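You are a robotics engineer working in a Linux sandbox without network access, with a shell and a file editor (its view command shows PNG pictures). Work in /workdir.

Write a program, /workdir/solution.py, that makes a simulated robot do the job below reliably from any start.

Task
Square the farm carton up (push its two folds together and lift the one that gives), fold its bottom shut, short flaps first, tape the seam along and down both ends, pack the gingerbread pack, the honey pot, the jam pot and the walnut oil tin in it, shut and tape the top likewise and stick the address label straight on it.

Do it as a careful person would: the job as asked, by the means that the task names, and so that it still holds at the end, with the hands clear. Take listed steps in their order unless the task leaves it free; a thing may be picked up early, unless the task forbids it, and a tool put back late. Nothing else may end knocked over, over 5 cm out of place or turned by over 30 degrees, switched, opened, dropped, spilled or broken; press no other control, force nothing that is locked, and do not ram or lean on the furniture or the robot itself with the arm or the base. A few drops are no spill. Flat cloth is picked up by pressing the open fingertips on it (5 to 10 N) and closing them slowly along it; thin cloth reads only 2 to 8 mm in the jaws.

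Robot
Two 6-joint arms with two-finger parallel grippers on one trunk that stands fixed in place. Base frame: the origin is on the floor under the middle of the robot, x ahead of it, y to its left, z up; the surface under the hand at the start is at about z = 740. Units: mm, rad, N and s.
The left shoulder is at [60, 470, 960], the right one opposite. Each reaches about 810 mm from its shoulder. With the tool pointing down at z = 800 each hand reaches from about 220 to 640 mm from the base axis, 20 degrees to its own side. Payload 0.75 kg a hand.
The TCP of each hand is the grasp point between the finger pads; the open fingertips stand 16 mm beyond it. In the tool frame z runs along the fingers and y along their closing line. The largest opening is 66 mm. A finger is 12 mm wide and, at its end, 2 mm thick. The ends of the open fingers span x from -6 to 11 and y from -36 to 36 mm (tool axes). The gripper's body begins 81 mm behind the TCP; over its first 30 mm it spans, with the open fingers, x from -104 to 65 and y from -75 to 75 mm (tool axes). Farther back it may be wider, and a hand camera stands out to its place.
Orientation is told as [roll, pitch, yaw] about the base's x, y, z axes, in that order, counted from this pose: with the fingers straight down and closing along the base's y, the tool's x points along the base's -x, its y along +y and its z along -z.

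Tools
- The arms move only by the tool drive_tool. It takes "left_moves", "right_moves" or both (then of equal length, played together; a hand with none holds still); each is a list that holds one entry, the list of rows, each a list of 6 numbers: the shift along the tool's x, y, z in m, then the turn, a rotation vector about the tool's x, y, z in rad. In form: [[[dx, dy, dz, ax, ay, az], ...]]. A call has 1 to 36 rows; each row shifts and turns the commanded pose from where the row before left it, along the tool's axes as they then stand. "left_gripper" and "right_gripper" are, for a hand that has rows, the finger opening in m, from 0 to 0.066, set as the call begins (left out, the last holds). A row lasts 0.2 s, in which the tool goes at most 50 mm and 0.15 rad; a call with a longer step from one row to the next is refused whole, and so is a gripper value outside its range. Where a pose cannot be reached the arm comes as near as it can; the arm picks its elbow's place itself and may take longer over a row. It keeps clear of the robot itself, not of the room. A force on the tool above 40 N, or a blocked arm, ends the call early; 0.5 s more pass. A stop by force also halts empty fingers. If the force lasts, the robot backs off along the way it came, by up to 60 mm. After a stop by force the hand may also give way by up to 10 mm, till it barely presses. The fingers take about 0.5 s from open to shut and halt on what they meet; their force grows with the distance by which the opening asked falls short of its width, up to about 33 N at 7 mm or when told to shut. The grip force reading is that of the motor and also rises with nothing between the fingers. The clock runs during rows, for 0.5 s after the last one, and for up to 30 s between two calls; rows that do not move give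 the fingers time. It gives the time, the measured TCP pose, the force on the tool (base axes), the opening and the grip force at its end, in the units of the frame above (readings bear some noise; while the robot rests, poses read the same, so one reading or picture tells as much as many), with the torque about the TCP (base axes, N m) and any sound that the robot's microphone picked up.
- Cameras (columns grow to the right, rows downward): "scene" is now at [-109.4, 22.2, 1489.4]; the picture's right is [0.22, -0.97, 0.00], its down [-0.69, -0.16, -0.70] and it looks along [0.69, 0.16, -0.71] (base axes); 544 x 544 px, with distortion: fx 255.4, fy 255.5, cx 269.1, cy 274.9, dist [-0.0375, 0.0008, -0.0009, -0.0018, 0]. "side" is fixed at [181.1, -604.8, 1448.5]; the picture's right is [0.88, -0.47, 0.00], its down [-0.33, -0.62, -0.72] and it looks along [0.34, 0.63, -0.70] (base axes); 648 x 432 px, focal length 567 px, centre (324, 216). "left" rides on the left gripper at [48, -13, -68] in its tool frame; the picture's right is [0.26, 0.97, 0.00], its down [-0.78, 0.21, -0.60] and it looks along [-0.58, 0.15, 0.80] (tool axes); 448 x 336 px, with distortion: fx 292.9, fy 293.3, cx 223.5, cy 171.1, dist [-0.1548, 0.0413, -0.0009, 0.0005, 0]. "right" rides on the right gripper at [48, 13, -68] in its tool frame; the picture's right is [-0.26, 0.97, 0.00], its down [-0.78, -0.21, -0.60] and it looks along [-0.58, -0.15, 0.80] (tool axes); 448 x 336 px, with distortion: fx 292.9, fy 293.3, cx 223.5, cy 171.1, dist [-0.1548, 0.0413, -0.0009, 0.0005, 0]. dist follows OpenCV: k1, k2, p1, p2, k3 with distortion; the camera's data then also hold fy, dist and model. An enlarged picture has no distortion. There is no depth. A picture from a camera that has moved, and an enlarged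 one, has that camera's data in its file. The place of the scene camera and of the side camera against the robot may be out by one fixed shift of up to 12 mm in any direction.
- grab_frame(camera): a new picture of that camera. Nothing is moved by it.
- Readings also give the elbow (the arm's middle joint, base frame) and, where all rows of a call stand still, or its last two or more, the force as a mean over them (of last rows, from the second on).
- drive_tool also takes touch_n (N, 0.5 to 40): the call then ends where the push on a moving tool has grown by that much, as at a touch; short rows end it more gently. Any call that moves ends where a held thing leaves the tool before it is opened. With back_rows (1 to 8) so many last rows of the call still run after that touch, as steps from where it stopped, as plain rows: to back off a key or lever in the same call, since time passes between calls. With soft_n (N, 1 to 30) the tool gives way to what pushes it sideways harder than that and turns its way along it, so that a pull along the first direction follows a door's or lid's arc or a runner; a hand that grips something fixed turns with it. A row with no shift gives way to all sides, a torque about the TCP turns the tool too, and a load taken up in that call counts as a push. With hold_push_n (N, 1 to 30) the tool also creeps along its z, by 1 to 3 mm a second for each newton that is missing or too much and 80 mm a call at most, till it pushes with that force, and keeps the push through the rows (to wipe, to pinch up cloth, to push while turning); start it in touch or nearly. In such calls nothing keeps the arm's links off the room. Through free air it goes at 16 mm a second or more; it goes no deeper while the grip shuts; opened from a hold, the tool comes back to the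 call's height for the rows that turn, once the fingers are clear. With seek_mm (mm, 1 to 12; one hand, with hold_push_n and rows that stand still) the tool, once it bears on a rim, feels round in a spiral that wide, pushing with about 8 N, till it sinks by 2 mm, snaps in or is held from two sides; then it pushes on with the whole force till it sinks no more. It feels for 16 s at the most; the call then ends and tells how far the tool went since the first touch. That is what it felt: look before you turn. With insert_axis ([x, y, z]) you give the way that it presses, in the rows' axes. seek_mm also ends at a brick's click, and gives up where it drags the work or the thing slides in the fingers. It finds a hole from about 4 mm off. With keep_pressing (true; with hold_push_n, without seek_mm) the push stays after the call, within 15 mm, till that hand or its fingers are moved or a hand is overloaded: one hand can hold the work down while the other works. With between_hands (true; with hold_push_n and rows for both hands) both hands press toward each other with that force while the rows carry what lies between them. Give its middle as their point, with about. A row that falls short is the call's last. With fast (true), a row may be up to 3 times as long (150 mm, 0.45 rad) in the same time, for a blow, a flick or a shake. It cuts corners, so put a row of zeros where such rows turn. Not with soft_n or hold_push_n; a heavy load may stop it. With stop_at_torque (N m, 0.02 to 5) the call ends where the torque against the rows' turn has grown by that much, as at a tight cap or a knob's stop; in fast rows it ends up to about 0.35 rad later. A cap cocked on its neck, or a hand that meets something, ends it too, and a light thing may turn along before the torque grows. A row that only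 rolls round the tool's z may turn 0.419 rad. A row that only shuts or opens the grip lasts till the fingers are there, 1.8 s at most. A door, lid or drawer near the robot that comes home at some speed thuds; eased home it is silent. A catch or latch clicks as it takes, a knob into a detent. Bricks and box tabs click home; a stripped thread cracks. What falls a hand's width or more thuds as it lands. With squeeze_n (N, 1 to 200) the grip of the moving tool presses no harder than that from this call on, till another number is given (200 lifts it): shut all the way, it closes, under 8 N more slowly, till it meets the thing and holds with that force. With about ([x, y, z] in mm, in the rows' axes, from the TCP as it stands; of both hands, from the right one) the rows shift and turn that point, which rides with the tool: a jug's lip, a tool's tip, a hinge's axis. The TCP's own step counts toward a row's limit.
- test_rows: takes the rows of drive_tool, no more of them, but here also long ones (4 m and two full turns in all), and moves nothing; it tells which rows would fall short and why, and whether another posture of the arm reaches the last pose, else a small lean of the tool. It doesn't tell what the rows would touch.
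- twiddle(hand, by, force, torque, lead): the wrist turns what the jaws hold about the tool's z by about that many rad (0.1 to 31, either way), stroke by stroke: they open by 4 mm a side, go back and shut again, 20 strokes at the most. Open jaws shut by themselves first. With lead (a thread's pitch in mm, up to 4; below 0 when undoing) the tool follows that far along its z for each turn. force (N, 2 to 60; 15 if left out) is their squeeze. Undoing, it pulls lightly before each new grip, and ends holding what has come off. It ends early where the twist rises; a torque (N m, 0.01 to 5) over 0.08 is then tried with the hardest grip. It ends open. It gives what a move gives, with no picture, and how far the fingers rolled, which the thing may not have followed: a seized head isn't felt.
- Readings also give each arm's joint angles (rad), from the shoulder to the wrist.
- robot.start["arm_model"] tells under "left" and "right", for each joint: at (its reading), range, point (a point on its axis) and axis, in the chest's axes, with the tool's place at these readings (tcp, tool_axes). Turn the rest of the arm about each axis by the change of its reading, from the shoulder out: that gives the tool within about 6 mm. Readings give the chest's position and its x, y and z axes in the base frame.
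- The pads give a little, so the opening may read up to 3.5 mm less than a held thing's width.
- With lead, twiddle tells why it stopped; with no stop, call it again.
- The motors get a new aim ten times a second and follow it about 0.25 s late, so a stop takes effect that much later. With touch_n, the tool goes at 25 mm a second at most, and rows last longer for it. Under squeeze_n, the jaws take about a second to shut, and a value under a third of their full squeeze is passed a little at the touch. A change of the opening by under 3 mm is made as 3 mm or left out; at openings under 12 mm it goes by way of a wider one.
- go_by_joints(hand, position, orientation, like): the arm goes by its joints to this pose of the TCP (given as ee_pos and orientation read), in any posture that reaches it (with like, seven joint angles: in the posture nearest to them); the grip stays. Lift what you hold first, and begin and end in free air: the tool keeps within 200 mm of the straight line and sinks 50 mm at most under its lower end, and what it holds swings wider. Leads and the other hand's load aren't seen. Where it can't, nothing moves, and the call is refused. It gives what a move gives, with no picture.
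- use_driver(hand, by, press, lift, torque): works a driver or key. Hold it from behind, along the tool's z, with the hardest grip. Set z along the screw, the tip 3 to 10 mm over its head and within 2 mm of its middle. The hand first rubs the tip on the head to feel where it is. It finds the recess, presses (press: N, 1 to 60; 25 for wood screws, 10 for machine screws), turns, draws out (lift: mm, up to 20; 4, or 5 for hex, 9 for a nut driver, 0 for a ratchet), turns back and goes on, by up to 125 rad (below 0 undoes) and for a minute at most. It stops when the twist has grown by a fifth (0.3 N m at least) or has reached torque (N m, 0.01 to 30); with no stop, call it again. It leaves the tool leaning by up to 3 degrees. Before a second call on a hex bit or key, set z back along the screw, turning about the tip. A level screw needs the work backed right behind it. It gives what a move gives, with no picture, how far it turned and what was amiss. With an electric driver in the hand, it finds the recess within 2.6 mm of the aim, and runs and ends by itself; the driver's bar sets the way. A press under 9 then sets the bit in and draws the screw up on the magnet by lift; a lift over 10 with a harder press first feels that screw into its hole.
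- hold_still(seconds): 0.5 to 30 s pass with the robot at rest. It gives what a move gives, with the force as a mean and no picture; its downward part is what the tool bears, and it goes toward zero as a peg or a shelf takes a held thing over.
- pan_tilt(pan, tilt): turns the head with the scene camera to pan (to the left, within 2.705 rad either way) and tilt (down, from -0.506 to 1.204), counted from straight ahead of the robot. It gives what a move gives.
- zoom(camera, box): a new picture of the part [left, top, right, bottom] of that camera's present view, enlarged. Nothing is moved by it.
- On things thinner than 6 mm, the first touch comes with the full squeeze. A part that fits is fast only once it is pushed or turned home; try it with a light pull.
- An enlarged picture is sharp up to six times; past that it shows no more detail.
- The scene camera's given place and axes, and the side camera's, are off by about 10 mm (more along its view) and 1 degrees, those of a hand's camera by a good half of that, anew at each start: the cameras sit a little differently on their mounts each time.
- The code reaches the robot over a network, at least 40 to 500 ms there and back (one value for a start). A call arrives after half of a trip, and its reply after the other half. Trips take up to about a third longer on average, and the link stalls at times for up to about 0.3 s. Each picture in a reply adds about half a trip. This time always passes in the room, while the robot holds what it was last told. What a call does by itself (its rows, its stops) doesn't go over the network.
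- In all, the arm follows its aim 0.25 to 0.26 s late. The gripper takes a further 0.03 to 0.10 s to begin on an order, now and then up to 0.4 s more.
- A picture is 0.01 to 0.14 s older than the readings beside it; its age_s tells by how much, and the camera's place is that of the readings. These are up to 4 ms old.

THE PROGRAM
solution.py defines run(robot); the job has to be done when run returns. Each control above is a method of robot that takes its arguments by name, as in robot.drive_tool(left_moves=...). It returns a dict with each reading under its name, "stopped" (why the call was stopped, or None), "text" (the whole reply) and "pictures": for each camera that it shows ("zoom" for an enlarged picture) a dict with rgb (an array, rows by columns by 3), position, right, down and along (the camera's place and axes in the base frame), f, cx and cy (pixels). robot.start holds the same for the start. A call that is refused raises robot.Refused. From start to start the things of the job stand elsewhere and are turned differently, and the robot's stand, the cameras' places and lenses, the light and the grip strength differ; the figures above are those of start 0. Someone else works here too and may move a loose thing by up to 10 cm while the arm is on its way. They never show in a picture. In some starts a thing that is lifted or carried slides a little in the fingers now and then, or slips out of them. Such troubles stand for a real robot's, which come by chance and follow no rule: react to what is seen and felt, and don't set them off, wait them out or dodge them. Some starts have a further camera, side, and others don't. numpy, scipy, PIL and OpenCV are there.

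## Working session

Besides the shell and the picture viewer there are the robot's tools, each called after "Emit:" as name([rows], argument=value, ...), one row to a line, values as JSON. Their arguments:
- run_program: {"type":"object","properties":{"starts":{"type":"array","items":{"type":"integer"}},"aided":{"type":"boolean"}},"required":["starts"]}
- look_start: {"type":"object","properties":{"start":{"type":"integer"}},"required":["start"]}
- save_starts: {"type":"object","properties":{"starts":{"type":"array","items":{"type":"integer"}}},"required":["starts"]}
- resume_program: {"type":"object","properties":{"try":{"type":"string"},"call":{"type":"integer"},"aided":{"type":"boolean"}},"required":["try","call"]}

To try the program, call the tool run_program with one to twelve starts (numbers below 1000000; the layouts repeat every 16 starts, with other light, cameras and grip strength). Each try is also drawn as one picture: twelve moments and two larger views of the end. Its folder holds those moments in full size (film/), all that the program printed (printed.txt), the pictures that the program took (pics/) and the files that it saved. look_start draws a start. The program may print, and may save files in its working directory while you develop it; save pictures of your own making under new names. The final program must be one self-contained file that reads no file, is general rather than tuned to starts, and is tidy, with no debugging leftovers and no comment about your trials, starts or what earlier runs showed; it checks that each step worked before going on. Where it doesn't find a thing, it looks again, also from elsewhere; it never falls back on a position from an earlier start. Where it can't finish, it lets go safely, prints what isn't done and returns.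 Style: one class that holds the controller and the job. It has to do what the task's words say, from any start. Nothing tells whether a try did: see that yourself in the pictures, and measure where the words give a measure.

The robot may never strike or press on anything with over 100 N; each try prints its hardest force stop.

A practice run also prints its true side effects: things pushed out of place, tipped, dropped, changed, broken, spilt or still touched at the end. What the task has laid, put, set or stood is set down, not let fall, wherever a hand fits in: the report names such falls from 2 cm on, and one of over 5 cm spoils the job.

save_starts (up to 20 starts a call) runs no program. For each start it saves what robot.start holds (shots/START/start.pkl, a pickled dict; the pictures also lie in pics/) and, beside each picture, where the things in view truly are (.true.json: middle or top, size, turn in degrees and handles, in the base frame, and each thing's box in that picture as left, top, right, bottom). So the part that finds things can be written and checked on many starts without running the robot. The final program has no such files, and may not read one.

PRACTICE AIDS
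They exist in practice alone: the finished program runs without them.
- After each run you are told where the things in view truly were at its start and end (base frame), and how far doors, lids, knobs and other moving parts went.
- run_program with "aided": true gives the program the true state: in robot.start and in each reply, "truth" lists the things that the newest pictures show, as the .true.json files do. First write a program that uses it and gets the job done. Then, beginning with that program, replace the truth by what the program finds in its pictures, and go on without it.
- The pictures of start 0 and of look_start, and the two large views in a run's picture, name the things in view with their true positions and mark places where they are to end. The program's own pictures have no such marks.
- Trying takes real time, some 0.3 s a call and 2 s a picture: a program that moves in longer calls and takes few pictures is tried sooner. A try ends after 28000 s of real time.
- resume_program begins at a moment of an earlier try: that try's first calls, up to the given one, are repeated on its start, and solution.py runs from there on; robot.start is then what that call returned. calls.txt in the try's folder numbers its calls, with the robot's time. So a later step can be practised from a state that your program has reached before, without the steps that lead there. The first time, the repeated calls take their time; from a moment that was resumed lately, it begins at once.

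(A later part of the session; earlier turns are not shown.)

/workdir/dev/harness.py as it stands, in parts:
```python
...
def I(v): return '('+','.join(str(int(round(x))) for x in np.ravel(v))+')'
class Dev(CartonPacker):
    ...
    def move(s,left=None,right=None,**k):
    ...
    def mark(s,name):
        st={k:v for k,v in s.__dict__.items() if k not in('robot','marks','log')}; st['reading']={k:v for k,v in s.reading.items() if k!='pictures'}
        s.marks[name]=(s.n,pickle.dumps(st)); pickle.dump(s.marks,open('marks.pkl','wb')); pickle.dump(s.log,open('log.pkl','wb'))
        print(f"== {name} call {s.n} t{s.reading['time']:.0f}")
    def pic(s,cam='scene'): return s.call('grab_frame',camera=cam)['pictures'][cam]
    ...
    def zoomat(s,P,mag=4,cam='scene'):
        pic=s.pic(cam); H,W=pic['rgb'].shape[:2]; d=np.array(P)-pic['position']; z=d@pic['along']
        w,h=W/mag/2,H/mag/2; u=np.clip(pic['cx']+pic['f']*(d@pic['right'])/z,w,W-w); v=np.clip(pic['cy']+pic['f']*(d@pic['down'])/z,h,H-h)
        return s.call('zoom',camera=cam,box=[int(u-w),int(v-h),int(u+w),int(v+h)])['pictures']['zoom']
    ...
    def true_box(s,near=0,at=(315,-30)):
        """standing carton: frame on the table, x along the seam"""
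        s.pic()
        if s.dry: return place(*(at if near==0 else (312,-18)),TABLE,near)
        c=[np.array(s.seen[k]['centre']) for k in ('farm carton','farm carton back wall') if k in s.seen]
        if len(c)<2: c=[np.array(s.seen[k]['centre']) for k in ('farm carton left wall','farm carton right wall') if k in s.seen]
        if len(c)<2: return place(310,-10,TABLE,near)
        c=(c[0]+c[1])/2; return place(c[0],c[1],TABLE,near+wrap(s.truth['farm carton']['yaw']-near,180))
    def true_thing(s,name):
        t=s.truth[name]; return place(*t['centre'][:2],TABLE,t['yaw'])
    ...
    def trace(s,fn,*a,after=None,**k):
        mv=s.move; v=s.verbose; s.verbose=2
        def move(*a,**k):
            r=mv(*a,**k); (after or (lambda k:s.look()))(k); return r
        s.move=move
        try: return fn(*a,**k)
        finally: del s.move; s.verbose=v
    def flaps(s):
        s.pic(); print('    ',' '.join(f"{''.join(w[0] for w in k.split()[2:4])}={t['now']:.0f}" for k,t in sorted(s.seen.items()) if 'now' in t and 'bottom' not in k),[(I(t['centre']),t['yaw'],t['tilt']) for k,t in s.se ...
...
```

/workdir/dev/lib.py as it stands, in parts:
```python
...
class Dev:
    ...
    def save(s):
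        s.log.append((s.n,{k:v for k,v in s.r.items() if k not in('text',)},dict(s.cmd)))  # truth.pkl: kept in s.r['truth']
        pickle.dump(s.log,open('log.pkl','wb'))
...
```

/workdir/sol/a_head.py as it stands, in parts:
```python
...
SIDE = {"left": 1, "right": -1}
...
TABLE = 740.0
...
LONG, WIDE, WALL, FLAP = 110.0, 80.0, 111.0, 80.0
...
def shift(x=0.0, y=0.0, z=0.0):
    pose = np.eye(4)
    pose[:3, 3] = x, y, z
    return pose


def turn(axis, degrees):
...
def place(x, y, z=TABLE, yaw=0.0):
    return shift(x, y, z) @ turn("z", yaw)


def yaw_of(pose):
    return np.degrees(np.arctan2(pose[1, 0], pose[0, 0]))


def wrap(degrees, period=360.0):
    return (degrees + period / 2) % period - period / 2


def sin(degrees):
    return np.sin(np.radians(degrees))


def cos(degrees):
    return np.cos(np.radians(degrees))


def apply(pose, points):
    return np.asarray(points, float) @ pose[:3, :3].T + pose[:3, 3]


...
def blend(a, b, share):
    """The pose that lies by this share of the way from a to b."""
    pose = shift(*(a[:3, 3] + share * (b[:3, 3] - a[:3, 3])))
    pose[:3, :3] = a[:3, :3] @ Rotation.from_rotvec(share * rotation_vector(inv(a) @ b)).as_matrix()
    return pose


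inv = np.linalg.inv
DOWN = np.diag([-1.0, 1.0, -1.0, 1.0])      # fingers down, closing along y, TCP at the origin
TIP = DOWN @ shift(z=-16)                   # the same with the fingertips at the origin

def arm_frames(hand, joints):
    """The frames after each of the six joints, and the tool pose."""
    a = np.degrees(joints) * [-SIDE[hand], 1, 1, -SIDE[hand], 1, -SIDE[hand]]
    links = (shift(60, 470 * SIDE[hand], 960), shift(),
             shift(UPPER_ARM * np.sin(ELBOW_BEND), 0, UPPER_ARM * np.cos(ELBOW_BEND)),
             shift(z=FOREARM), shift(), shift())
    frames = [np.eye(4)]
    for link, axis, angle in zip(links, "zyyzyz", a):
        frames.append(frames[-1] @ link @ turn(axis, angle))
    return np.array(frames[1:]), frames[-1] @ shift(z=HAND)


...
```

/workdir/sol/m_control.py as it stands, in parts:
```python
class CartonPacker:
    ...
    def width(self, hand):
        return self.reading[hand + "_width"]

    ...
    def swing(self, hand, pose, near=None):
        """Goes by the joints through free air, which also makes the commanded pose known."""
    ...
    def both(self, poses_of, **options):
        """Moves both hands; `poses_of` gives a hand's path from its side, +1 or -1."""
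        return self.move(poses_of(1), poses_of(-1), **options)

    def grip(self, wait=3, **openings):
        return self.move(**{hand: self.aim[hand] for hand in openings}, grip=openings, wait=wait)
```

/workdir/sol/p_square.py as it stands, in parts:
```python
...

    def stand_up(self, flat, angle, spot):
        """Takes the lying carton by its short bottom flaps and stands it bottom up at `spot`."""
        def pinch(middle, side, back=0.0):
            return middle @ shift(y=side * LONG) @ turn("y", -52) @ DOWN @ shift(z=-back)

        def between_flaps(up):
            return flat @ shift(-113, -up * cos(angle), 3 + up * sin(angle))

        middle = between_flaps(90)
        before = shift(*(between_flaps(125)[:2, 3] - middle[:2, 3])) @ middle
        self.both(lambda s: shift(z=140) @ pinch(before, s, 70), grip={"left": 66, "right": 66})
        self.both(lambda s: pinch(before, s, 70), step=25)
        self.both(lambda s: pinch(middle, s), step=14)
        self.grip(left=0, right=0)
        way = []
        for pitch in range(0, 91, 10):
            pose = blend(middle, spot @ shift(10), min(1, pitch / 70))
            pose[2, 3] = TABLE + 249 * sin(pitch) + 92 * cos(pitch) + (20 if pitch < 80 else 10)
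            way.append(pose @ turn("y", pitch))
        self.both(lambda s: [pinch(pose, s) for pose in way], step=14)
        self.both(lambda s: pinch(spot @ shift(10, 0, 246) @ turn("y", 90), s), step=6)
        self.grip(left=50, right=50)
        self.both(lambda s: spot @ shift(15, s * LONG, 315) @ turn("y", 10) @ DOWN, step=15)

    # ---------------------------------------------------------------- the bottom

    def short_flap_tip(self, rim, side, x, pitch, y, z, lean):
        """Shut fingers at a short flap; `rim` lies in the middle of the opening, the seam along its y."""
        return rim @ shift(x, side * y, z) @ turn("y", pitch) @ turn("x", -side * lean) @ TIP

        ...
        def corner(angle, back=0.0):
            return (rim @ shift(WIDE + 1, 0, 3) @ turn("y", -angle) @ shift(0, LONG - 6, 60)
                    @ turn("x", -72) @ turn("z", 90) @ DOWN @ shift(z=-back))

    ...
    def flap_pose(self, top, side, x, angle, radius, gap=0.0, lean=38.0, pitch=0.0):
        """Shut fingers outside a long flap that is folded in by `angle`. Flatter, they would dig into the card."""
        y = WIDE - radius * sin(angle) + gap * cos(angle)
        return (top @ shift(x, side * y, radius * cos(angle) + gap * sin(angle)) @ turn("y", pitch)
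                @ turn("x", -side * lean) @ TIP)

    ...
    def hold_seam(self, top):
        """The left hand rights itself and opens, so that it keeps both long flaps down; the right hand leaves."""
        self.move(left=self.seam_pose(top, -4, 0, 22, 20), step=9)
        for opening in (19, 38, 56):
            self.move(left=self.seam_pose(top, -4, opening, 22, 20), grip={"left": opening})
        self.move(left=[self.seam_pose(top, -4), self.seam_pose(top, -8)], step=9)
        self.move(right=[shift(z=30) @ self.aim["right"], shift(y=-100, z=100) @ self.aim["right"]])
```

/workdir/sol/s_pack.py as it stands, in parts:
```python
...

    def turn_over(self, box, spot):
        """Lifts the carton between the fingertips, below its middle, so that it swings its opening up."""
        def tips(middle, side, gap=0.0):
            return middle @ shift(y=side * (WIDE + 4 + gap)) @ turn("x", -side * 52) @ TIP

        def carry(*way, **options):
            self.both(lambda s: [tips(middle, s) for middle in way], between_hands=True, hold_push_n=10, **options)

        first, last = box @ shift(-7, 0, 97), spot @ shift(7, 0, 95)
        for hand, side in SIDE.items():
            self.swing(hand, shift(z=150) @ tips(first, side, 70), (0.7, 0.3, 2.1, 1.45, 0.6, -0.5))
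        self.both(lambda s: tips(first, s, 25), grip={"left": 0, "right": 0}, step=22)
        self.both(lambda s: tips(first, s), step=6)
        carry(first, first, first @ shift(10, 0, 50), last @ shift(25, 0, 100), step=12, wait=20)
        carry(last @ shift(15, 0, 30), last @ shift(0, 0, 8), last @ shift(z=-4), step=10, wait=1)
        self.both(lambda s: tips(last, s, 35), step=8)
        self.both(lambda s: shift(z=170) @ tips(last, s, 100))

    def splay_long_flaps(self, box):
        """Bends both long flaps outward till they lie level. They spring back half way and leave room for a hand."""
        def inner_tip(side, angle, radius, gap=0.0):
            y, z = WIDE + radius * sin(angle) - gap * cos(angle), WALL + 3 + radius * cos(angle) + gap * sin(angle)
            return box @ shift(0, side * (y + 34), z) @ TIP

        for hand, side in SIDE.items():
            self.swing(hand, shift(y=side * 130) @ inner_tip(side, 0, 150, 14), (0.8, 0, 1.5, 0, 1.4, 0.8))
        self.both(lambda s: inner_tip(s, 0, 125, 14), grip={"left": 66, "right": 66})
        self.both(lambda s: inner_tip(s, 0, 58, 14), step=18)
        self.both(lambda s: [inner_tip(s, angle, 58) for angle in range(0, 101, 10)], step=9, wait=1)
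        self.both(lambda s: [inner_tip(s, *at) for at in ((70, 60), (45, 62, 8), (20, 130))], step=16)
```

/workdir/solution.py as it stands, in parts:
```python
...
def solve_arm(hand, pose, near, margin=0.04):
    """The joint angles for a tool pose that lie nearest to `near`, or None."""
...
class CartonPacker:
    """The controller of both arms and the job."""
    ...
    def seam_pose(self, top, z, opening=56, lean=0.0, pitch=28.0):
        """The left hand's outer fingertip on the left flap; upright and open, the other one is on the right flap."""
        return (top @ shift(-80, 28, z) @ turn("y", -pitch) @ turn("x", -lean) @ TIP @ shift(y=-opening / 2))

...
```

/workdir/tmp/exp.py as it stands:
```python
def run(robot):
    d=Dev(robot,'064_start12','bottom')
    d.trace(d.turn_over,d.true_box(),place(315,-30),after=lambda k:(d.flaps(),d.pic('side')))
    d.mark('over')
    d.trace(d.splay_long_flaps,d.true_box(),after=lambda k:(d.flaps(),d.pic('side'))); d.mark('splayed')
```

View /workdir/tmp/m.png

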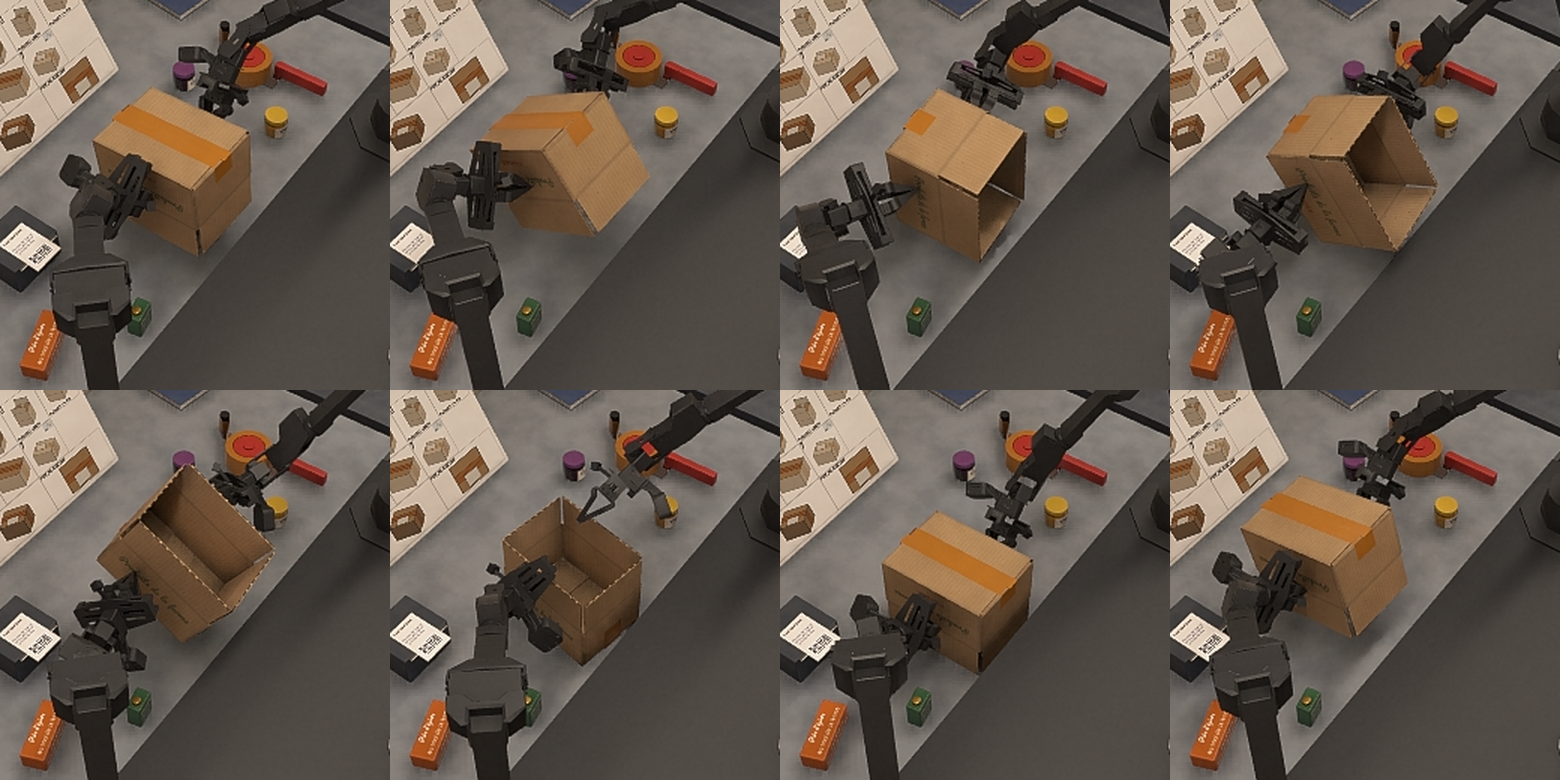

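```bash
cd /workdir
python3 - <<'E'
s=open('/workdir/sol/s_pack.py').read()
a=s.index('    def turn_over'); b=s.index('    def splay_long')
s=s[:a]+'''    def tip_over(self, box, spot):
        """Takes the carton between the fingertips of both hands and lays it on its far end at `spot`."""
        def tips(middle, side, roll, gap=0.0):
            return middle @ turn("y", roll - 45) @ shift(y=side * (WIDE + 4 + gap)) @ turn("x", -side * 52) @ TIP

        first, last = box @ shift(-28, 0, 123), spot @ shift(-13, 0, 142)
        for hand, side in SIDE.items():
            self.swing(hand, shift(z=130) @ tips(first, side, 30, 70), (0.7, 0.3, 2.1, 1.45, 0.6, -0.5))
        self.both(lambda s: tips(first, s, 0, 25), grip={"left": 0, "right": 0}, step=22)
        self.both(lambda s: tips(first, s, 0), step=6)
        way = [(shift(z=lift) @ blend(first, last, min(1, roll / 60)), roll) for lift, roll in
               ((0, 0), (0, 0), (30, 3), (65, 20), (75, 40), (70, 60), (60, 80), (40, 90), (10, 90), (-6, 90))]
        self.both(lambda s: [tips(middle, s, roll) for middle, roll in way], step=14, wait=1,
                  between_hands=True, hold_push_n=10)
        self.both(lambda s: tips(last, s, 90, 35), step=8)
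        self.both(lambda s: shift(z=110) @ tips(last, s, 45, 80))

    def turn_upright(self, lying, spot):
        """Takes the carton, lying on its end, by the long top flaps and stands it on its taped bottom."""
        middle = lying @ shift(-113, 0, 114)
        for hand, side in SIDE.items():
            self.swing(hand, shift(z=100) @ self.flap_pinch(middle, side * (WIDE + 2), 70), (0.9, -0.5, 2.3, 0, 0.6, 0.9))
        self.stand_up(middle, middle, WIDE + 2, (169, 116), spot)

'''+s[b:]
open('/workdir/sol/s_pack.py','w').write(s)
s=open('/workdir/sol/p_square.py').read()
a=s.index('    def stand_up'); b=s.index('    # ---------------------------------------------------------------- the bottom')
s=s[:a]+'''    def flap_pinch(self, middle, y, back=0.0):
        return middle @ shift(y=y) @ turn("y", -52) @ DOWN @ shift(z=-back)

    def stand_up(self, before, middle, half, corner, spot):
        """Pinches the two upright flaps of the lying carton, `half` from `middle`, and stands it at `spot`.

        The hands come in by way of `before`. The far lower edge lies `corner` behind and below the pinch.
        """
        self.both(lambda s: self.flap_pinch(before, s * half, 70), grip={"left": 66, "right": 66}, step=25)
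        self.both(lambda s: self.flap_pinch(middle, s * half), step=14)
        self.grip(left=0, right=0)
        way = []
        for pitch in range(0, 91, 10):
            pose = blend(middle, spot, min(1, pitch / 70))
            pose[2, 3] = TABLE + corner[0] * sin(pitch) + corner[1] * cos(pitch) + (20 if pitch < 80 else 10)
            way.append(pose @ turn("y", pitch))
        self.both(lambda s: [self.flap_pinch(pose, s * half) for pose in way], step=14)
        self.both(lambda s: self.flap_pinch(spot @ shift(z=corner[0] - 3) @ turn("y", 90), s * half), step=6)
        self.grip(left=50, right=50)
        self.both(lambda s: spot @ shift(5, s * half, corner[0] + 66) @ turn("y", 10) @ DOWN, step=15)

    def stand_bottom_up(self, flat, angle, spot):
        """Stands the squared tube, whose side walls lean at `angle`, on its top flaps."""
        def between_flaps(up):
            return flat @ shift(-113, -up * cos(angle), 3 + up * sin(angle))

        middle = between_flaps(90)
        before = shift(*(between_flaps(125)[:2, 3] - middle[:2, 3])) @ middle
        self.both(lambda s: shift(z=140) @ self.flap_pinch(before, s * LONG, 70))
        self.stand_up(before, middle, LONG, (249, 92), spot @ shift(10))

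'''+s[b:]
open('/workdir/sol/p_square.py','w').write(s)
s=open('/workdir/sol/s_pack.py').read()
s=s.replace('''        for hand, side in SIDE.items():
            self.swing(hand, shift(y=side * 130) @ inner_tip(side, 0, 150, 14), (0.8, 0, 1.5, 0, 1.4, 0.8))
''','')
open('/workdir/sol/s_pack.py','w').write(s)
E
cat >> dev/harness.py <<'E'
    def true_lying(s):
        s.pic()
        if s.dry: return place(400,-30)
        c=[np.array(s.seen[k]['centre']) for k in ('farm carton','farm carton back wall') if k in s.seen]
        if len(c)<2: print('unseen'); return place(400,-30)
        v=c[1]-c[0]; v*=np.sign(v[1]); m=(c[0]+c[1])/2; print('    lying',I(m),I(v)); return place(m[0],m[1],TABLE,np.degrees(np.arctan2(-v[0],v[1])))
E
dev/b 12 <<'E'
def run(robot):
    d=Dev(robot,'064_start12','bottom'); A=lambda k:d.pic('side')
    d.trace(d.tip_over,d.true_box(),place(400,-30),after=A)
    d.mark('lying')
    d.turn_upright(d.true_lying(),place(315,-30)); d.flaps(); d.pic('side'); d.mark('over')
    d.trace(d.splay_long_flaps,d.true_box(),after=lambda k:(d.flaps(),d.pic('side'))); d.mark('splayed')
E
```

```text
DRY FAIL Failed("the left hand can't reach [280.  92. 870.]") ['run:d.trace(d.tip_over,d.true_box(),place(400,-30),after=A)', 'trace:try: return fn(*a,**k)', 'tip_over:self.both(lambda s: tips(first, s, 0, 25), grip={"left": 0, "right": 0']
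resume 064_start12 154
```

```bash
cd /workdir; cat > tmp/t4.py <<'E'
import runpy, numpy as np
G=runpy.run_path('/workdir/solution.py'); globals().update(G)
for r0,flip in ((-45,0),(-30,0),(-20,0),(-45,180)):
  def tips(middle, side, roll, gap=0.0):
    return middle @ turn("y", roll +r0) @ shift(y=side * (WIDE + 4 + gap)) @ turn("x", -side * 52) @ TIP@turn('z',flip)
  first,last=place(315,-30)@shift(-28,0,123),place(400,-30)@shift(-13,0,142)
  print(r0,flip)
  for h,s in list(SIDE.items())[:1]:
    q=np.array((0.7, 0.3, 2.1, 1.45, 0.6, -0.5))
    for lift,roll in ((0, 0),(65, 20), (75, 40), (70, 60), (40, 90), (-6, 90)):
        P=tips(shift(z=lift)@blend(first,last,min(1,roll/60)),s,roll); q1=solve_arm(h,P,q)
        print(h,lift,roll,P[:3,3].round(),(P[:3,3]-200*P[:3,2]).round(),q1)
        if q1 is not None:q=q1
E
python3 tmp/t4.py
```

```text
-45 0
left 0 0 [280.  67. 870.] [193. 224. 957.] [ 1.07  0.31  2.38  0.01 -0.67  0.66]
left 65 20 [316.  67. 943.] [ 264.  224. 1055.] [ 0.88  0.11  2.17 -1.3  -0.32  2.1 ]
left 75 40 [353.  67. 960.] [ 342.  224. 1083.] [ 0.72  0.21  1.92 -1.95 -0.65  2.95]
left 70 60 [390.  67. 962.] [ 421.  224. 1080.] [ 0.6   0.39  1.65 -2.06 -0.99 -3.  ]
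left 40 90 [394.  67. 929.] [ 481.  224. 1016.] [ 0.53  0.64  1.45 -1.96 -1.33 -2.71]
left -6 90 [394.  67. 883.] [481. 224. 970.] [ 0.53  0.73  1.47 -1.93 -1.3  -2.8 ]
-30 0
left 0 0 [282.  67. 872.] [221. 224. 978.] [ 0.99  0.27  2.32  2.76  0.48 -1.97]
left 65 20 [319.  67. 944.] [ 297.  224. 1065.] [ 0.8   0.15  2.08  1.38  0.5  -0.42]
left 75 40 [355.  67. 960.] [ 377.  224. 1082.] [0.66 0.28 1.81 1.13 0.87 0.04]
left 70 60 [392.  67. 961.] [ 453.  224. 1067.] [0.56 0.49 1.53 1.11 1.19 0.33]
left 40 90 [396.  67. 927.] [502. 224. 988.] [0.51 0.74 1.36 1.26 1.49 0.61]
left -6 90 [396.  67. 881.] [502. 224. 942.] [0.51 0.83 1.36 1.27 1.46 0.52]
-20 0
left 0 0 [284.  67. 872.] [242. 224. 988.] [ 0.93  0.26  2.28  2.35  0.43 -1.48]
left 65 20 [320.  67. 944.] [ 320.  224. 1067.] [ 0.76  0.19  2.01  1.27  0.64 -0.2 ]
left 75 40 [357.  67. 960.] [ 399.  224. 1076.] [0.63 0.34 1.74 1.13 1.   0.17]
left 70 60 [393.  67. 960.] [ 472.  224. 1054.] [0.54 0.56 1.46 1.15 1.31 0.45]
left 40 90 [396.  67. 925.] [512. 224. 967.] [0.5  0.81 1.31 1.32 1.57 0.73]
left -6 90 [396.  67. 879.] [512. 224. 921.] [0.5  0.9  1.3  1.32 1.55 0.65]
-45 180
left 0 0 [280.  67. 870.] [193. 224. 957.] [ 1.07  0.31  2.38  0.01 -0.67 -2.48]
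left 65 20 [316.  67. 943.] [ 264.  224. 1055.] [ 0.88  0.11  2.17 -1.3  -0.32 -1.04]
left 75 40 [353.  67. 960.] [ 342.  224. 1083.] [ 0.72  0.21  1.92 -1.95 -0.65 -0.19]
left 70 60 [390.  67. 962.] [ 421.  224. 1080.] [ 0.6   0.39  1.65 -2.06 -0.99  0.14]
left 40 90 [394.  67. 929.] [ 481.  224. 1016.] [ 0.53  0.64  1.45 -1.96 -1.33  0.44]
left -6 90 [394.  67. 883.] [481. 224. 970.] [ 0.53  0.73  1.47 -1.93 -1.3   0.34]
```

```bash
cd /workdir; python3 - <<'E'
s=open('/workdir/sol/s_pack.py').read()
s=s.replace('roll - 45','roll - 20').replace('(70, 60), (60, 80), (40, 90), (10, 90), (-6, 90)','(70, 60), (50, 75), (10, 75), (-6, 75)').replace('tips(last, s, 90, 35)','tips(last, s, 75, 35)').replace('tips(last, s, 45, 80)','tips(last, s, 30, 80)').replace('tips(first, side, 30, 70)','tips(first, side, 15, 70)')
open('/workdir/sol/s_pack.py','w').write(s)
E
dev/b 12 < <(cat tmp/exp.py)
```

```text
dry ok
resume 064_start12 154
```

Emit:
resume_program(try="064_start12", call=154, aided=true)

```text
start 12: the program ran to its end; ended at 366 s after 38 calls; force stops 0; side effects: none; picture: runs/075_start12/film.png
truly, at the start (base frame, mm): farm carton middle [400.0, -40.0, 742.0], turned -90.0 degrees; gingerbread pack middle [360.0, 322.0, 761.0], turned -69.0 degrees; farm carton inside top [350.0, -40.0, 823.0], turned -90.0 degrees; honey pot middle [310.0, -380.0, 769.0], turned -90.0 degrees; jam pot middle [384.0, -382.0, 769.0], turned -62.0 degrees; walnut oil tin middle [252.0, 181.0, 774.0], turned 102.0 degrees; address label middle [498.0, 200.0, 815.0], turned -90.0 degrees; label feeder middle [531.0, 200.0, 777.0], turned -90.0 degrees; farm carton left wall middle [400.0, -10.0, 748.0], turned to 2.0 degrees (shut 90.0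, open 0.0); farm carton left bottom flap middle [308.0, -10.0, 748.0], turned to 0.0 degrees (shut 90.0, open 0.0); farm carton left top flap middle [492.0, -10.0, 748.0], turned to 0.0 degrees (shut 90.0, open 0.0); farm carton front bottom flap middle [304.0, -40.0, 742.0], turned to 0.0 degrees (shut 90.0, open 0.0); farm carton front top flap middle [496.0, -40.0, 742.0], turned to 0.0 degrees (shut 90.0, open 0.0); farm carton back bottom flap middle [304.0, -200.0, 751.0], turned to 0.0 degrees (shut 90.0, open 0.0); farm carton back wall middle [400.0, -200.0, 751.0], turned to 178.0 degrees (shut 90.0, open 0.0); farm carton back top flap middle [496.0, -200.0, 751.0], turned to 0.0 degrees (shut 90.0, open 0.0)
truly, at the end (base frame, mm): farm carton middle [310.0, -108.0, 797.0], turned 178.0 degrees; gingerbread pack middle [360.0, 322.0, 761.0], turned -69.0 degrees; farm carton inside top [313.0, -26.0, 748.0], turned 178.0 degrees; honey pot middle [310.0, -380.0, 769.0], turned -90.0 degrees; jam pot middle [559.0, -379.0, 769.0], turned -63.0 degrees; walnut oil tin middle [252.0, 181.0, 774.0], turned 102.0 degrees; address label middle [498.0, 200.0, 815.0], turned -90.0 degrees; farm carton back top flap middle [310.0, 88.0, 878.0], turned to -52.4 degrees (shut 90.0, open 0.0); farm carton front top flap middle [309.0, -140.0, 878.0], turned to -51.3 degrees (shut 90.0, open 0.0); farm carton back wall middle [309.0, 56.0, 797.0], turned to 92.4 degrees (shut 90.0, open 0.0); farm carton left top flap middle [421.0, -30.0, 890.0], turned to 0.0 degrees (shut 90.0, open 0.0); farm carton right top flap middle [198.0, -23.0, 890.0], turned to 0.1 degrees (shut 90.0, open 0.0); farm carton left wall middle [421.0, -30.0, 797.0], turned to 87.6 degrees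 (shut 90.0, open 0.0); farm carton right wall middle [198.0, -22.0, 797.0], turned to 87.6 degrees (shut 90.0, open 0.0); farm carton back bottom flap middle [307.0, 15.0, 742.0], turned to 90.1 degrees (shut 90.0, open 0.0); farm carton front bottom flap middle [311.0, -67.0, 742.0], turned to 90.1 degrees (shut 90.0, open 0.0)
truly, parts that move: farm carton left wall turns from 90 (shut) to 0 (open) degrees: 2 at the start, 2 to 87.6 on the way, 87.6 at the end; farm carton left bottom flap turns from 90 (shut) to 0 (open) degrees: 0 at the start, 0 to 90 on the way, 89.9 at the end; farm carton left top flap turns from 90 (shut) to 0 (open) degrees: 0 at the start, 0 to 0 on the way, 0 at the end; farm carton front bottom flap turns from 90 (shut) to 0 (open) degrees: 0 at the start, 0 to 90.2 on the way, 90.1 at the end; farm carton front top flap turns from 90 (shut) to 0 (open) degrees: 0 at the start, -99.1 to 4.5 on the way, -51.3 at the end; farm carton back bottom flap turns from 90 (shut) to 0 (open) degrees: 0 at the start, 0 to 90.3 on the way, 90.1 at the end; farm carton back wall turns from 90 (shut) to 0 (open) degrees: 178 at the start, 92.4 to 178 on the way, 92.4 at the end; farm carton back top flap turns from 90 (shut) to 0 (open) degrees: 0 at the start, -100.8 to 2.8 on the way, -52.4 at the end
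#158 l p(286,86,872) e(-1,0,0) r(0,0,0) F(2,0,4) w0.0
#158 r p(290,-157,871) e(-1,0,-1) r(0,0,0) F(1,0,4) w0.0
#160 l p(290,66,868) e(2,5,-4) r(1,1,1) F(-5,16,4) w0.0
#160 r p(294,-136,870) e(2,-4,-3) r(-1,0,-1) F(-4,-13,4) w0.0
#162 l p(404,67,878) e(9,0,-4) r(1,0,1) F(-4,16,6) w0.0
#162 r p(402,-128,879) e(7,-1,-3) r(-1,0,-1) F(0,-15,6) w0.0
#164 l p(395,90,885) e(0,-11,-3) r(0,0,0) F(11,-7,-4) w0.0
#164 r p(394,-150,886) e(-1,12,-2) r(-1,0,0) F(9,5,-4) w0.0
#166 l p(392,136,999) e(3,-11,-3) r(0,0,0) F(11,-4,0) w0.0
#166 r p(389,-194,1000) e(0,12,-2) r(0,0,0) F(8,3,0) w0.0
== lying call 167 t331
    lying (404,-30,854) (4,164,1)
     bt=-1 bw=92 ft=1 lt=0 lw=88 rt=0 rw=88 [('(311,-113,797)', 178.0, 90)]
== over call 179 t353
#181 l p(314,69,994) e(0,0,-1) r(0,0,0) F(8,-12,3) w65.7
#181 r p(306,-131,995) e(-1,0,0) r(0,0,0) F(7,9,2) w65.8
     bt=-1 bw=92 ft=1 lt=0 lw=88 rt=0 rw=88 [('(311,-113,797)', 178.0, 90)]
#184 l p(314,68,928) e(0,0,0) r(0,0,0) F(1,-1,4) w65.7
#184 r p(306,-131,928) e(-1,0,0) r(0,0,0) F(1,0,4) w65.8
     bt=-1 bw=92 ft=1 lt=0 lw=88 rt=0 rw=88 [('(311,-113,797)', 178.0, 90)]
#187 l p(316,139,863) e(0,-1,3) r(0,0,-1) F(0,-2,9) w65.7
#187 r p(303,-201,862) e(-1,1,2) r(0,0,0) F(-2,2,7) w65.9
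     bt=-101 bw=92 ft=-99 lt=0 lw=88 rt=0 rw=88 [('(308,-108,797)', 178.0, 90)]
#190 l p(316,128,992) e(0,1,0) r(0,0,0) F(-1,0,-6) w65.7
#190 r p(306,-190,993) e(1,-1,1) r(0,0,0) F(-1,1,-6) w65.8
     bt=-52 bw=92 ft=-51 lt=0 lw=88 rt=0 rw=88 [('(310,-108,797)', 178.0, 90)]
== splayed call 192 t366
```

```bash
cd /workdir; cat > tmp/crop.py <<'E'
import sys,glob
from PIL import Image
# usage: crop.py regex n [l t r b] [cols]
import re
D=sorted(glob.glob('/workdir/runs/*'))[-1]
fs=[f for f in sorted(glob.glob(D+'/pics/*.png')) if re.search(sys.argv[1],f.split('/')[-1])][-int(sys.argv[2]):]
box=tuple(map(int,sys.argv[3:7])) if len(sys.argv)>6 else (190,90,450,350); cols=int(sys.argv[7]) if len(sys.argv)>7 else 4
w=min(1500//cols,600); h=w*(box[3]-box[1])//(box[2]-box[0])
im=Image.new('RGB',(cols*w,-(-len(fs)//cols)*h))
for i,f in enumerate(fs): im.paste(Image.open(f).crop(box).resize((w,h),Image.LANCZOS),(i%cols*w,i//cols*h))
im.save('/workdir/tmp/m.png'); print(D,[f.split('/')[-1][:3] for f in fs])
E
python3 tmp/crop.py side 8
```

```text
/workdir/runs/075_start12 ['206', '208', '211', '224', '228', '231', '234', '237']
```

View /workdir/tmp/m.png

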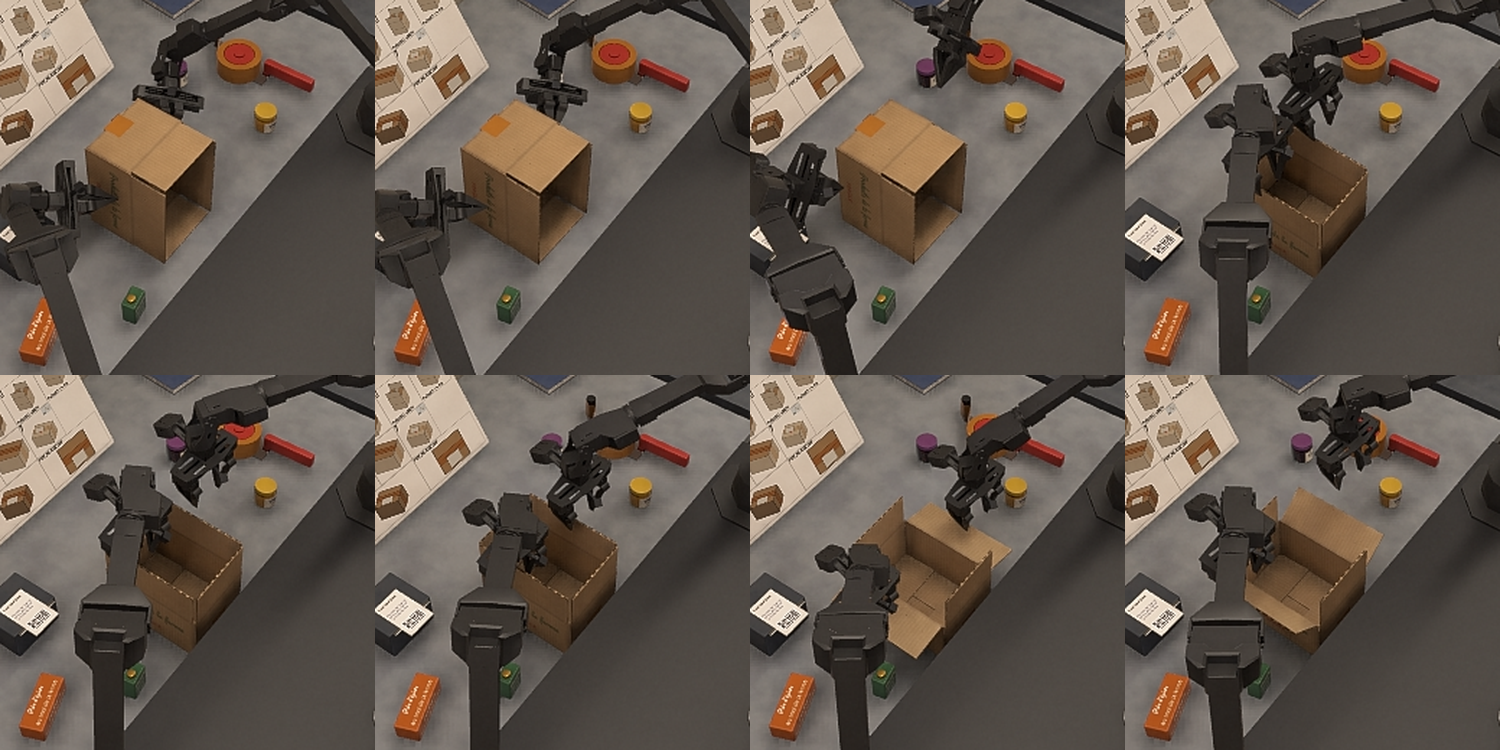

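```bash
cd /workdir
python3 - <<'E'
s=open('/workdir/sol/s_pack.py').read()
s+='''
    def pick(self, hand, grasp, squeeze=200):
        self.swing(hand, shift(z=190) @ grasp)
        self.move(**{hand: shift(z=55) @ grasp}, grip={hand: 66})
        self.move(**{hand: grasp}, step=12)
        self.move(**{hand: grasp}, grip={hand: 0}, wait=6, squeeze_n=squeeze)
        self.move(**{hand: [shift(z=40) @ grasp, shift(z=1000 - grasp[2, 3]) @ grasp]}, step=22)

    def set_down(self, hand, grasp, aside=(0, 0)):
        """Lowers what the hand holds `aside` from its place, moves it there and lets go."""
        def above(z):
            return shift(*aside, z) @ grasp

        self.move(**{hand: above(1000 - grasp[2, 3])})
        self.move(**{hand: [above(16), shift(z=14) @ grasp]}, step=16)
        self.move(**{hand: shift(z=-4) @ grasp}, step=5, wait=1)
        self.move(**{hand: grasp}, grip={hand: min(66, self.width(hand) + 14)}, wait=3, squeeze_n=200)
        self.move(**{hand: [grasp @ shift(z=-30), above(70), above(1000 - grasp[2, 3])]}, step=20)

    def pack(self, name, good, box):
        """`good` lies on the table under the thing, its x along the longer side."""
        hand, height, pitch, squeeze, spot, aside = GOODS[name]
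        hold = shift(z=height - 4) @ turn("y", pitch) @ DOWN
        self.pick(hand, good @ hold, squeeze)
        self.set_down(hand, box @ shift(z=FLOOR) @ spot @ hold, aside)

    # ---------------------------------------------------------------- the top

    def shut_top(self, top):
        """Folds the short flaps in, traps both with the right hand's open fingers, and shuts the long ones."""
        rim = top @ turn("z", 90) @ shift(z=-4)

        def left(y, z):
            return self.short_flap_tip(rim, 1, 20, 0, y, z, 40)

        def right(y, z, opening=44):
            """The far fingertip is at (y, z)."""
            return rim @ shift(-40, opening / 2 + 2 - y, z) @ turn("z", 180) @ TIP

        def long_flap(side, *path):
            return [self.flap_pose(top, side, -60 - 20 * side, *at, pitch=5 - 15 * side) for at in path]

        self.swing("left", left(150, 125))
        self.swing("right", right(134, 125))
        self.move(left(140, 68), right(134, 68), grip={"left": 0, "right": 44}, step=12)
        self.move([left(*at) for at in ((114, 68), (90, 66), (70, 52), (62, 30), (62, 2), (66, -15))],
                  [right(*at) for at in ((114, 68), (90, 64), (70, 52), (58, 30), (54, 0), (50, -27))], step=9)
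        self.move(right=right(30, -29), step=8)
        self.move(right=right(35, -29, 66), grip={"right": 66}, wait=2)
        self.move(left=[left(75, 10), left(140, 110)], step=15)
        self.move(left=long_flap(1, (-45, 150, 10)))
        self.move(left=long_flap(1, (-70, 90, 0), (-72, 62, 0)), step=14)
        self.move(left=long_flap(1, *((angle, 58, 4) for angle in (-50, -30, -10, 10, 30, 45))), step=9)
        self.move(right=right(2, -24, 0), grip={"right": 0}, wait=1)
        self.move(right=shift(y=-15, z=130) @ self.aim["right"], step=16)
        self.move(left=long_flap(1, (55, 56, 4), (70, 54, 2), (90, 52, 0), (90, 52, -14)), step=9)
        self.swing("right", long_flap(-1, (-45, 150, 10))[0])
        self.move(right=long_flap(-1, (-70, 90, 0), (-72, 62, 0)), step=14)
        self.move(right=long_flap(-1, *((angle, 58, 6) for angle in (-50, -30, -10, 10, 30)),
                                  (55, 55, 4), (70, 50, 2), (90, 44, -7)), step=9)
        self.hold_seam(top)
'''
open('/workdir/sol/s_pack.py','w').write(s)
s=open('/workdir/sol/a_head.py').read()
s=s.replace('''

def arm_frames''','''
# For each thing to pack: the hand, its height, the hand's pitch, the squeeze (N), its place on the
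# carton's floor, and how far aside from there it is lowered, so that the hand passes the flaps.
FLOOR = 8.0
GOODS = {
    "gingerbread pack": ("left", 42, 0, 6, shift(-22, -46, 7) @ turn("x", -18), (0, 22)),
    "honey pot": ("right", 58, -22, 200, shift(60, 20), (-28, -4)),
    "jam pot": ("right", 58, 15, 200, shift(-62, 20), (28, -4)),
    "walnut oil tin": ("left", 69, 0, 200, shift(-1, 20) @ turn("z", 90), (0, 0)),
}


def arm_frames''',1)
open('/workdir/sol/a_head.py','w').write(s)
s=open('/workdir/dev/harness.py').read()
s+='''    def goods(s,box=None):
        s.pic(); box=np.eye(4) if box is None else box
        print('    ',*[f"{k[:3]}{I(apply(inv(box),t['centre']))}y{t['yaw']:.0f}t{t['tilt']}" for k,t in s.seen.items() if k in GOODS])
'''
open('/workdir/dev/harness.py','w').write(s)
E
dev/b 12 <<'E'
def run(robot):
    d=Dev(robot,'075_start12','splayed')
    for h,s in SIDE.items(): d.swing(h,place(300,s*300,1050)@DOWN)
    for name in GOODS:
        box=d.true_box(); g=d.true_thing(name); h=GOODS[name][0]
        g=place(*g[:2,3],TABLE,0 if 'pot' in name else wrap(yaw_of(g),180))
        d.trace(d.pack,name,g,box,after=lambda k:d.pic('side') if k.get('step')==5 else 0)
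        d.swing(h,place(300,SIDE[h]*300,1050)@DOWN); d.goods(d.true_box()); d.flaps(); d.mark(name[:3])
    d.zoomat((315,-30,800))
    d.trace(d.shut_top,d.true_box()@shift(z=113),after=lambda k:d.flaps()); d.mark('topshut'); d.pic('side')
E
```

```text
DRY FAIL Failed("the right hand can't reach [ 559. -379. 1000.]") ["run:d.trace(d.pack,name,g,box,after=lambda k:d.pic('side') if k.get('step'", 'trace:try: return fn(*a,**k)', 'pack:self.pick(hand, good @ hold, squeeze)']
resume 075_start12 192
```

```bash
cd /workdir; sed -i "s/0 if 'pot' in name else/{'honey pot':0,'jam pot':-110}[name] if 'pot' in name else/" tmp/exp.py; dev/b 12 < <(cat tmp/exp.py)
```

```text
DRY FAIL Failed("the left hand can't reach [173.  13. 970.]") ['run:d.trace(d.shut_top,d.true_box()@shift(z=113),after=lambda k:d.flaps())', 'trace:try: return fn(*a,**k)', 'shut_top:self.move(left=long_flap(1, (-45, 150, 10)))']
resume 075_start12 192
```

```bash
cd /workdir; cat > tmp/t4.py <<'E'
import runpy, numpy as np
G=runpy.run_path('/workdir/solution.py'); globals().update(G)
c=CartonPacker.__new__(CartonPacker); top=place(315,-30)@shift(z=113); rim=top@turn('z',90)@shift(z=-4)
def show(h,Ps,q=(0.8,0,2,0,1,0.8)):
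    q=np.array(q)
    for P in Ps:
        q1=solve_arm(h,P,q); print('  ',h[0],P[:3,3].round(),q1); q=q if q1 is None else q1
show('left',[c.short_flap_tip(rim,1,20,0,y,z,40) for y,z in ((150,125),(114,68),(66,-15),(140,110))])
for x,p in ((-80,-10),(-50,0),(-30,12)):
  print(x,p); show('left',[c.flap_pose(top,1,x,*at,pitch=p) for at in ((-45,150,10),(-72,62,0),(-10,58,4),(45,58,4),(90,52,-14))])
show('left',[c.seam_pose(top,-4,0,22,20),c.seam_pose(top,-8)])
show('right',[c.flap_pose(top,-1,-40,*at,pitch=20) for at in ((-45,150,10),(-72,62,0),(-10,58,4),(45,58,4),(90,52,-14))])
top=place(315,-30)@shift(z=192)
print('bottom');show('left',[c.flap_pose(top,1,-80,*at,pitch=-10) for at in ((30,110,60),(45,58,4),(90,52,-14))]+[c.seam_pose(top,-4,0,22,20),c.seam_pose(top,-8)])
E
python3 tmp/t4.py
```

```text
   l [155. -10. 986.] [ 1.64  0.46  1.32 -0.7   1.46 -2.95]
   l [191. -10. 929.] [ 1.57  0.52  1.42 -0.73  1.29 -2.9 ]
   l [239. -10. 846.] [ 1.47  0.66  1.49 -0.81  1.08 -2.82]
   l [165. -10. 971.] [ 1.62  0.47  1.35 -0.71  1.41 -2.94]
-80 -10
   l [233. 173. 964.] [ 0.87 -0.31  2.39  0.61  0.53  0.36]
   l [233. 119. 885.] [ 1.    0.02  2.37  1.15  0.24 -0.12]
   l [233.  74. 922.] [1.08 0.04 2.18 0.59 0.31 0.51]
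   l [233.  22. 909.] [1.15 0.19 2.02 0.46 0.29 0.69]
   l [233.   8. 851.] [1.17 0.35 2.02 0.87 0.15 0.28]
-50 0
   l [265. 173. 965.] [ 0.7  -0.18  2.25  0.75  0.76  0.22]
   l [265. 119. 885.] [ 0.84  0.11  2.23  1.04  0.5  -0.02]
   l [265.  74. 922.] [0.93 0.12 2.06 0.79 0.55 0.32]
   l [265.  22. 909.] [1.01 0.26 1.9  0.73 0.51 0.44]
   l [265.   8. 852.] [1.03 0.41 1.9  0.95 0.4  0.22]
-30 12
   l [288. 173. 964.] [ 0.59 -0.03  2.1   0.81  0.99  0.23]
   l [288. 119. 884.] [0.72 0.22 2.09 0.98 0.76 0.08]
   l [288.  74. 922.] [0.81 0.23 1.92 0.86 0.8  0.32]
   l [288.  22. 909.] [0.9  0.36 1.76 0.84 0.76 0.42]
   l [288.   8. 851.] [0.92 0.5  1.76 0.96 0.66 0.27]
   l [230.   4. 863.] [ 1.3   0.38  1.84 -0.45  0.5   1.59]
   l [227. -30. 859.] [ 1.42  0.67  1.33 -0.54  1.13  1.66]
   r [ 279. -233.  964.] [ 0.4  -0.07  2.18  0.81  1.2   0.15]
   r [ 279. -179.  884.] [0.55 0.17 2.19 0.97 0.94 0.01]
   r [ 279. -134.  921.] [0.66 0.15 2.05 0.92 0.96 0.22]
   r [279. -82. 909.] [0.77 0.27 1.93 0.94 0.89 0.29]
   r [279. -68. 851.] [0.8  0.42 1.93 1.06 0.8  0.14]
bottom
   l [ 233.   57. 1070.] [ 1.11 -0.11  1.81  0.22  0.78  0.94]
   l [233.  22. 988.] [1.15 0.06 1.89 0.25 0.53 0.91]
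   l [233.   8. 930.] [1.17 0.19 1.94 0.34 0.36 0.83]
   l [230.   4. 942.] [ 1.3   0.25  1.74 -0.32  0.71  1.43]
   l [227. -30. 938.] [ 1.42  0.57  1.22 -0.5   1.31  1.55]
```

```bash
cd /workdir; python3 - <<'E'
s=open('/workdir/sol/s_pack.py').read()
s=s.replace("return self.short_flap_tip(rim, 1, 20, 0, y, z, 40)","return self.short_flap_tip(rim, 1, 25, 0, y, z, 40) @ turn(\"z\", 180)")
s=s.replace("[self.flap_pose(top, side, -60 - 20 * side, *at, pitch=5 - 15 * side) for at in path]","[self.flap_pose(top, side, -55 - 20 * side, *at, pitch=12 - 8 * side) for at in path]")
open('/workdir/sol/s_pack.py','w').write(s)
E
dev/b 12 < <(cat tmp/exp.py)
```

```text
dry ok
resume 075_start12 192
```

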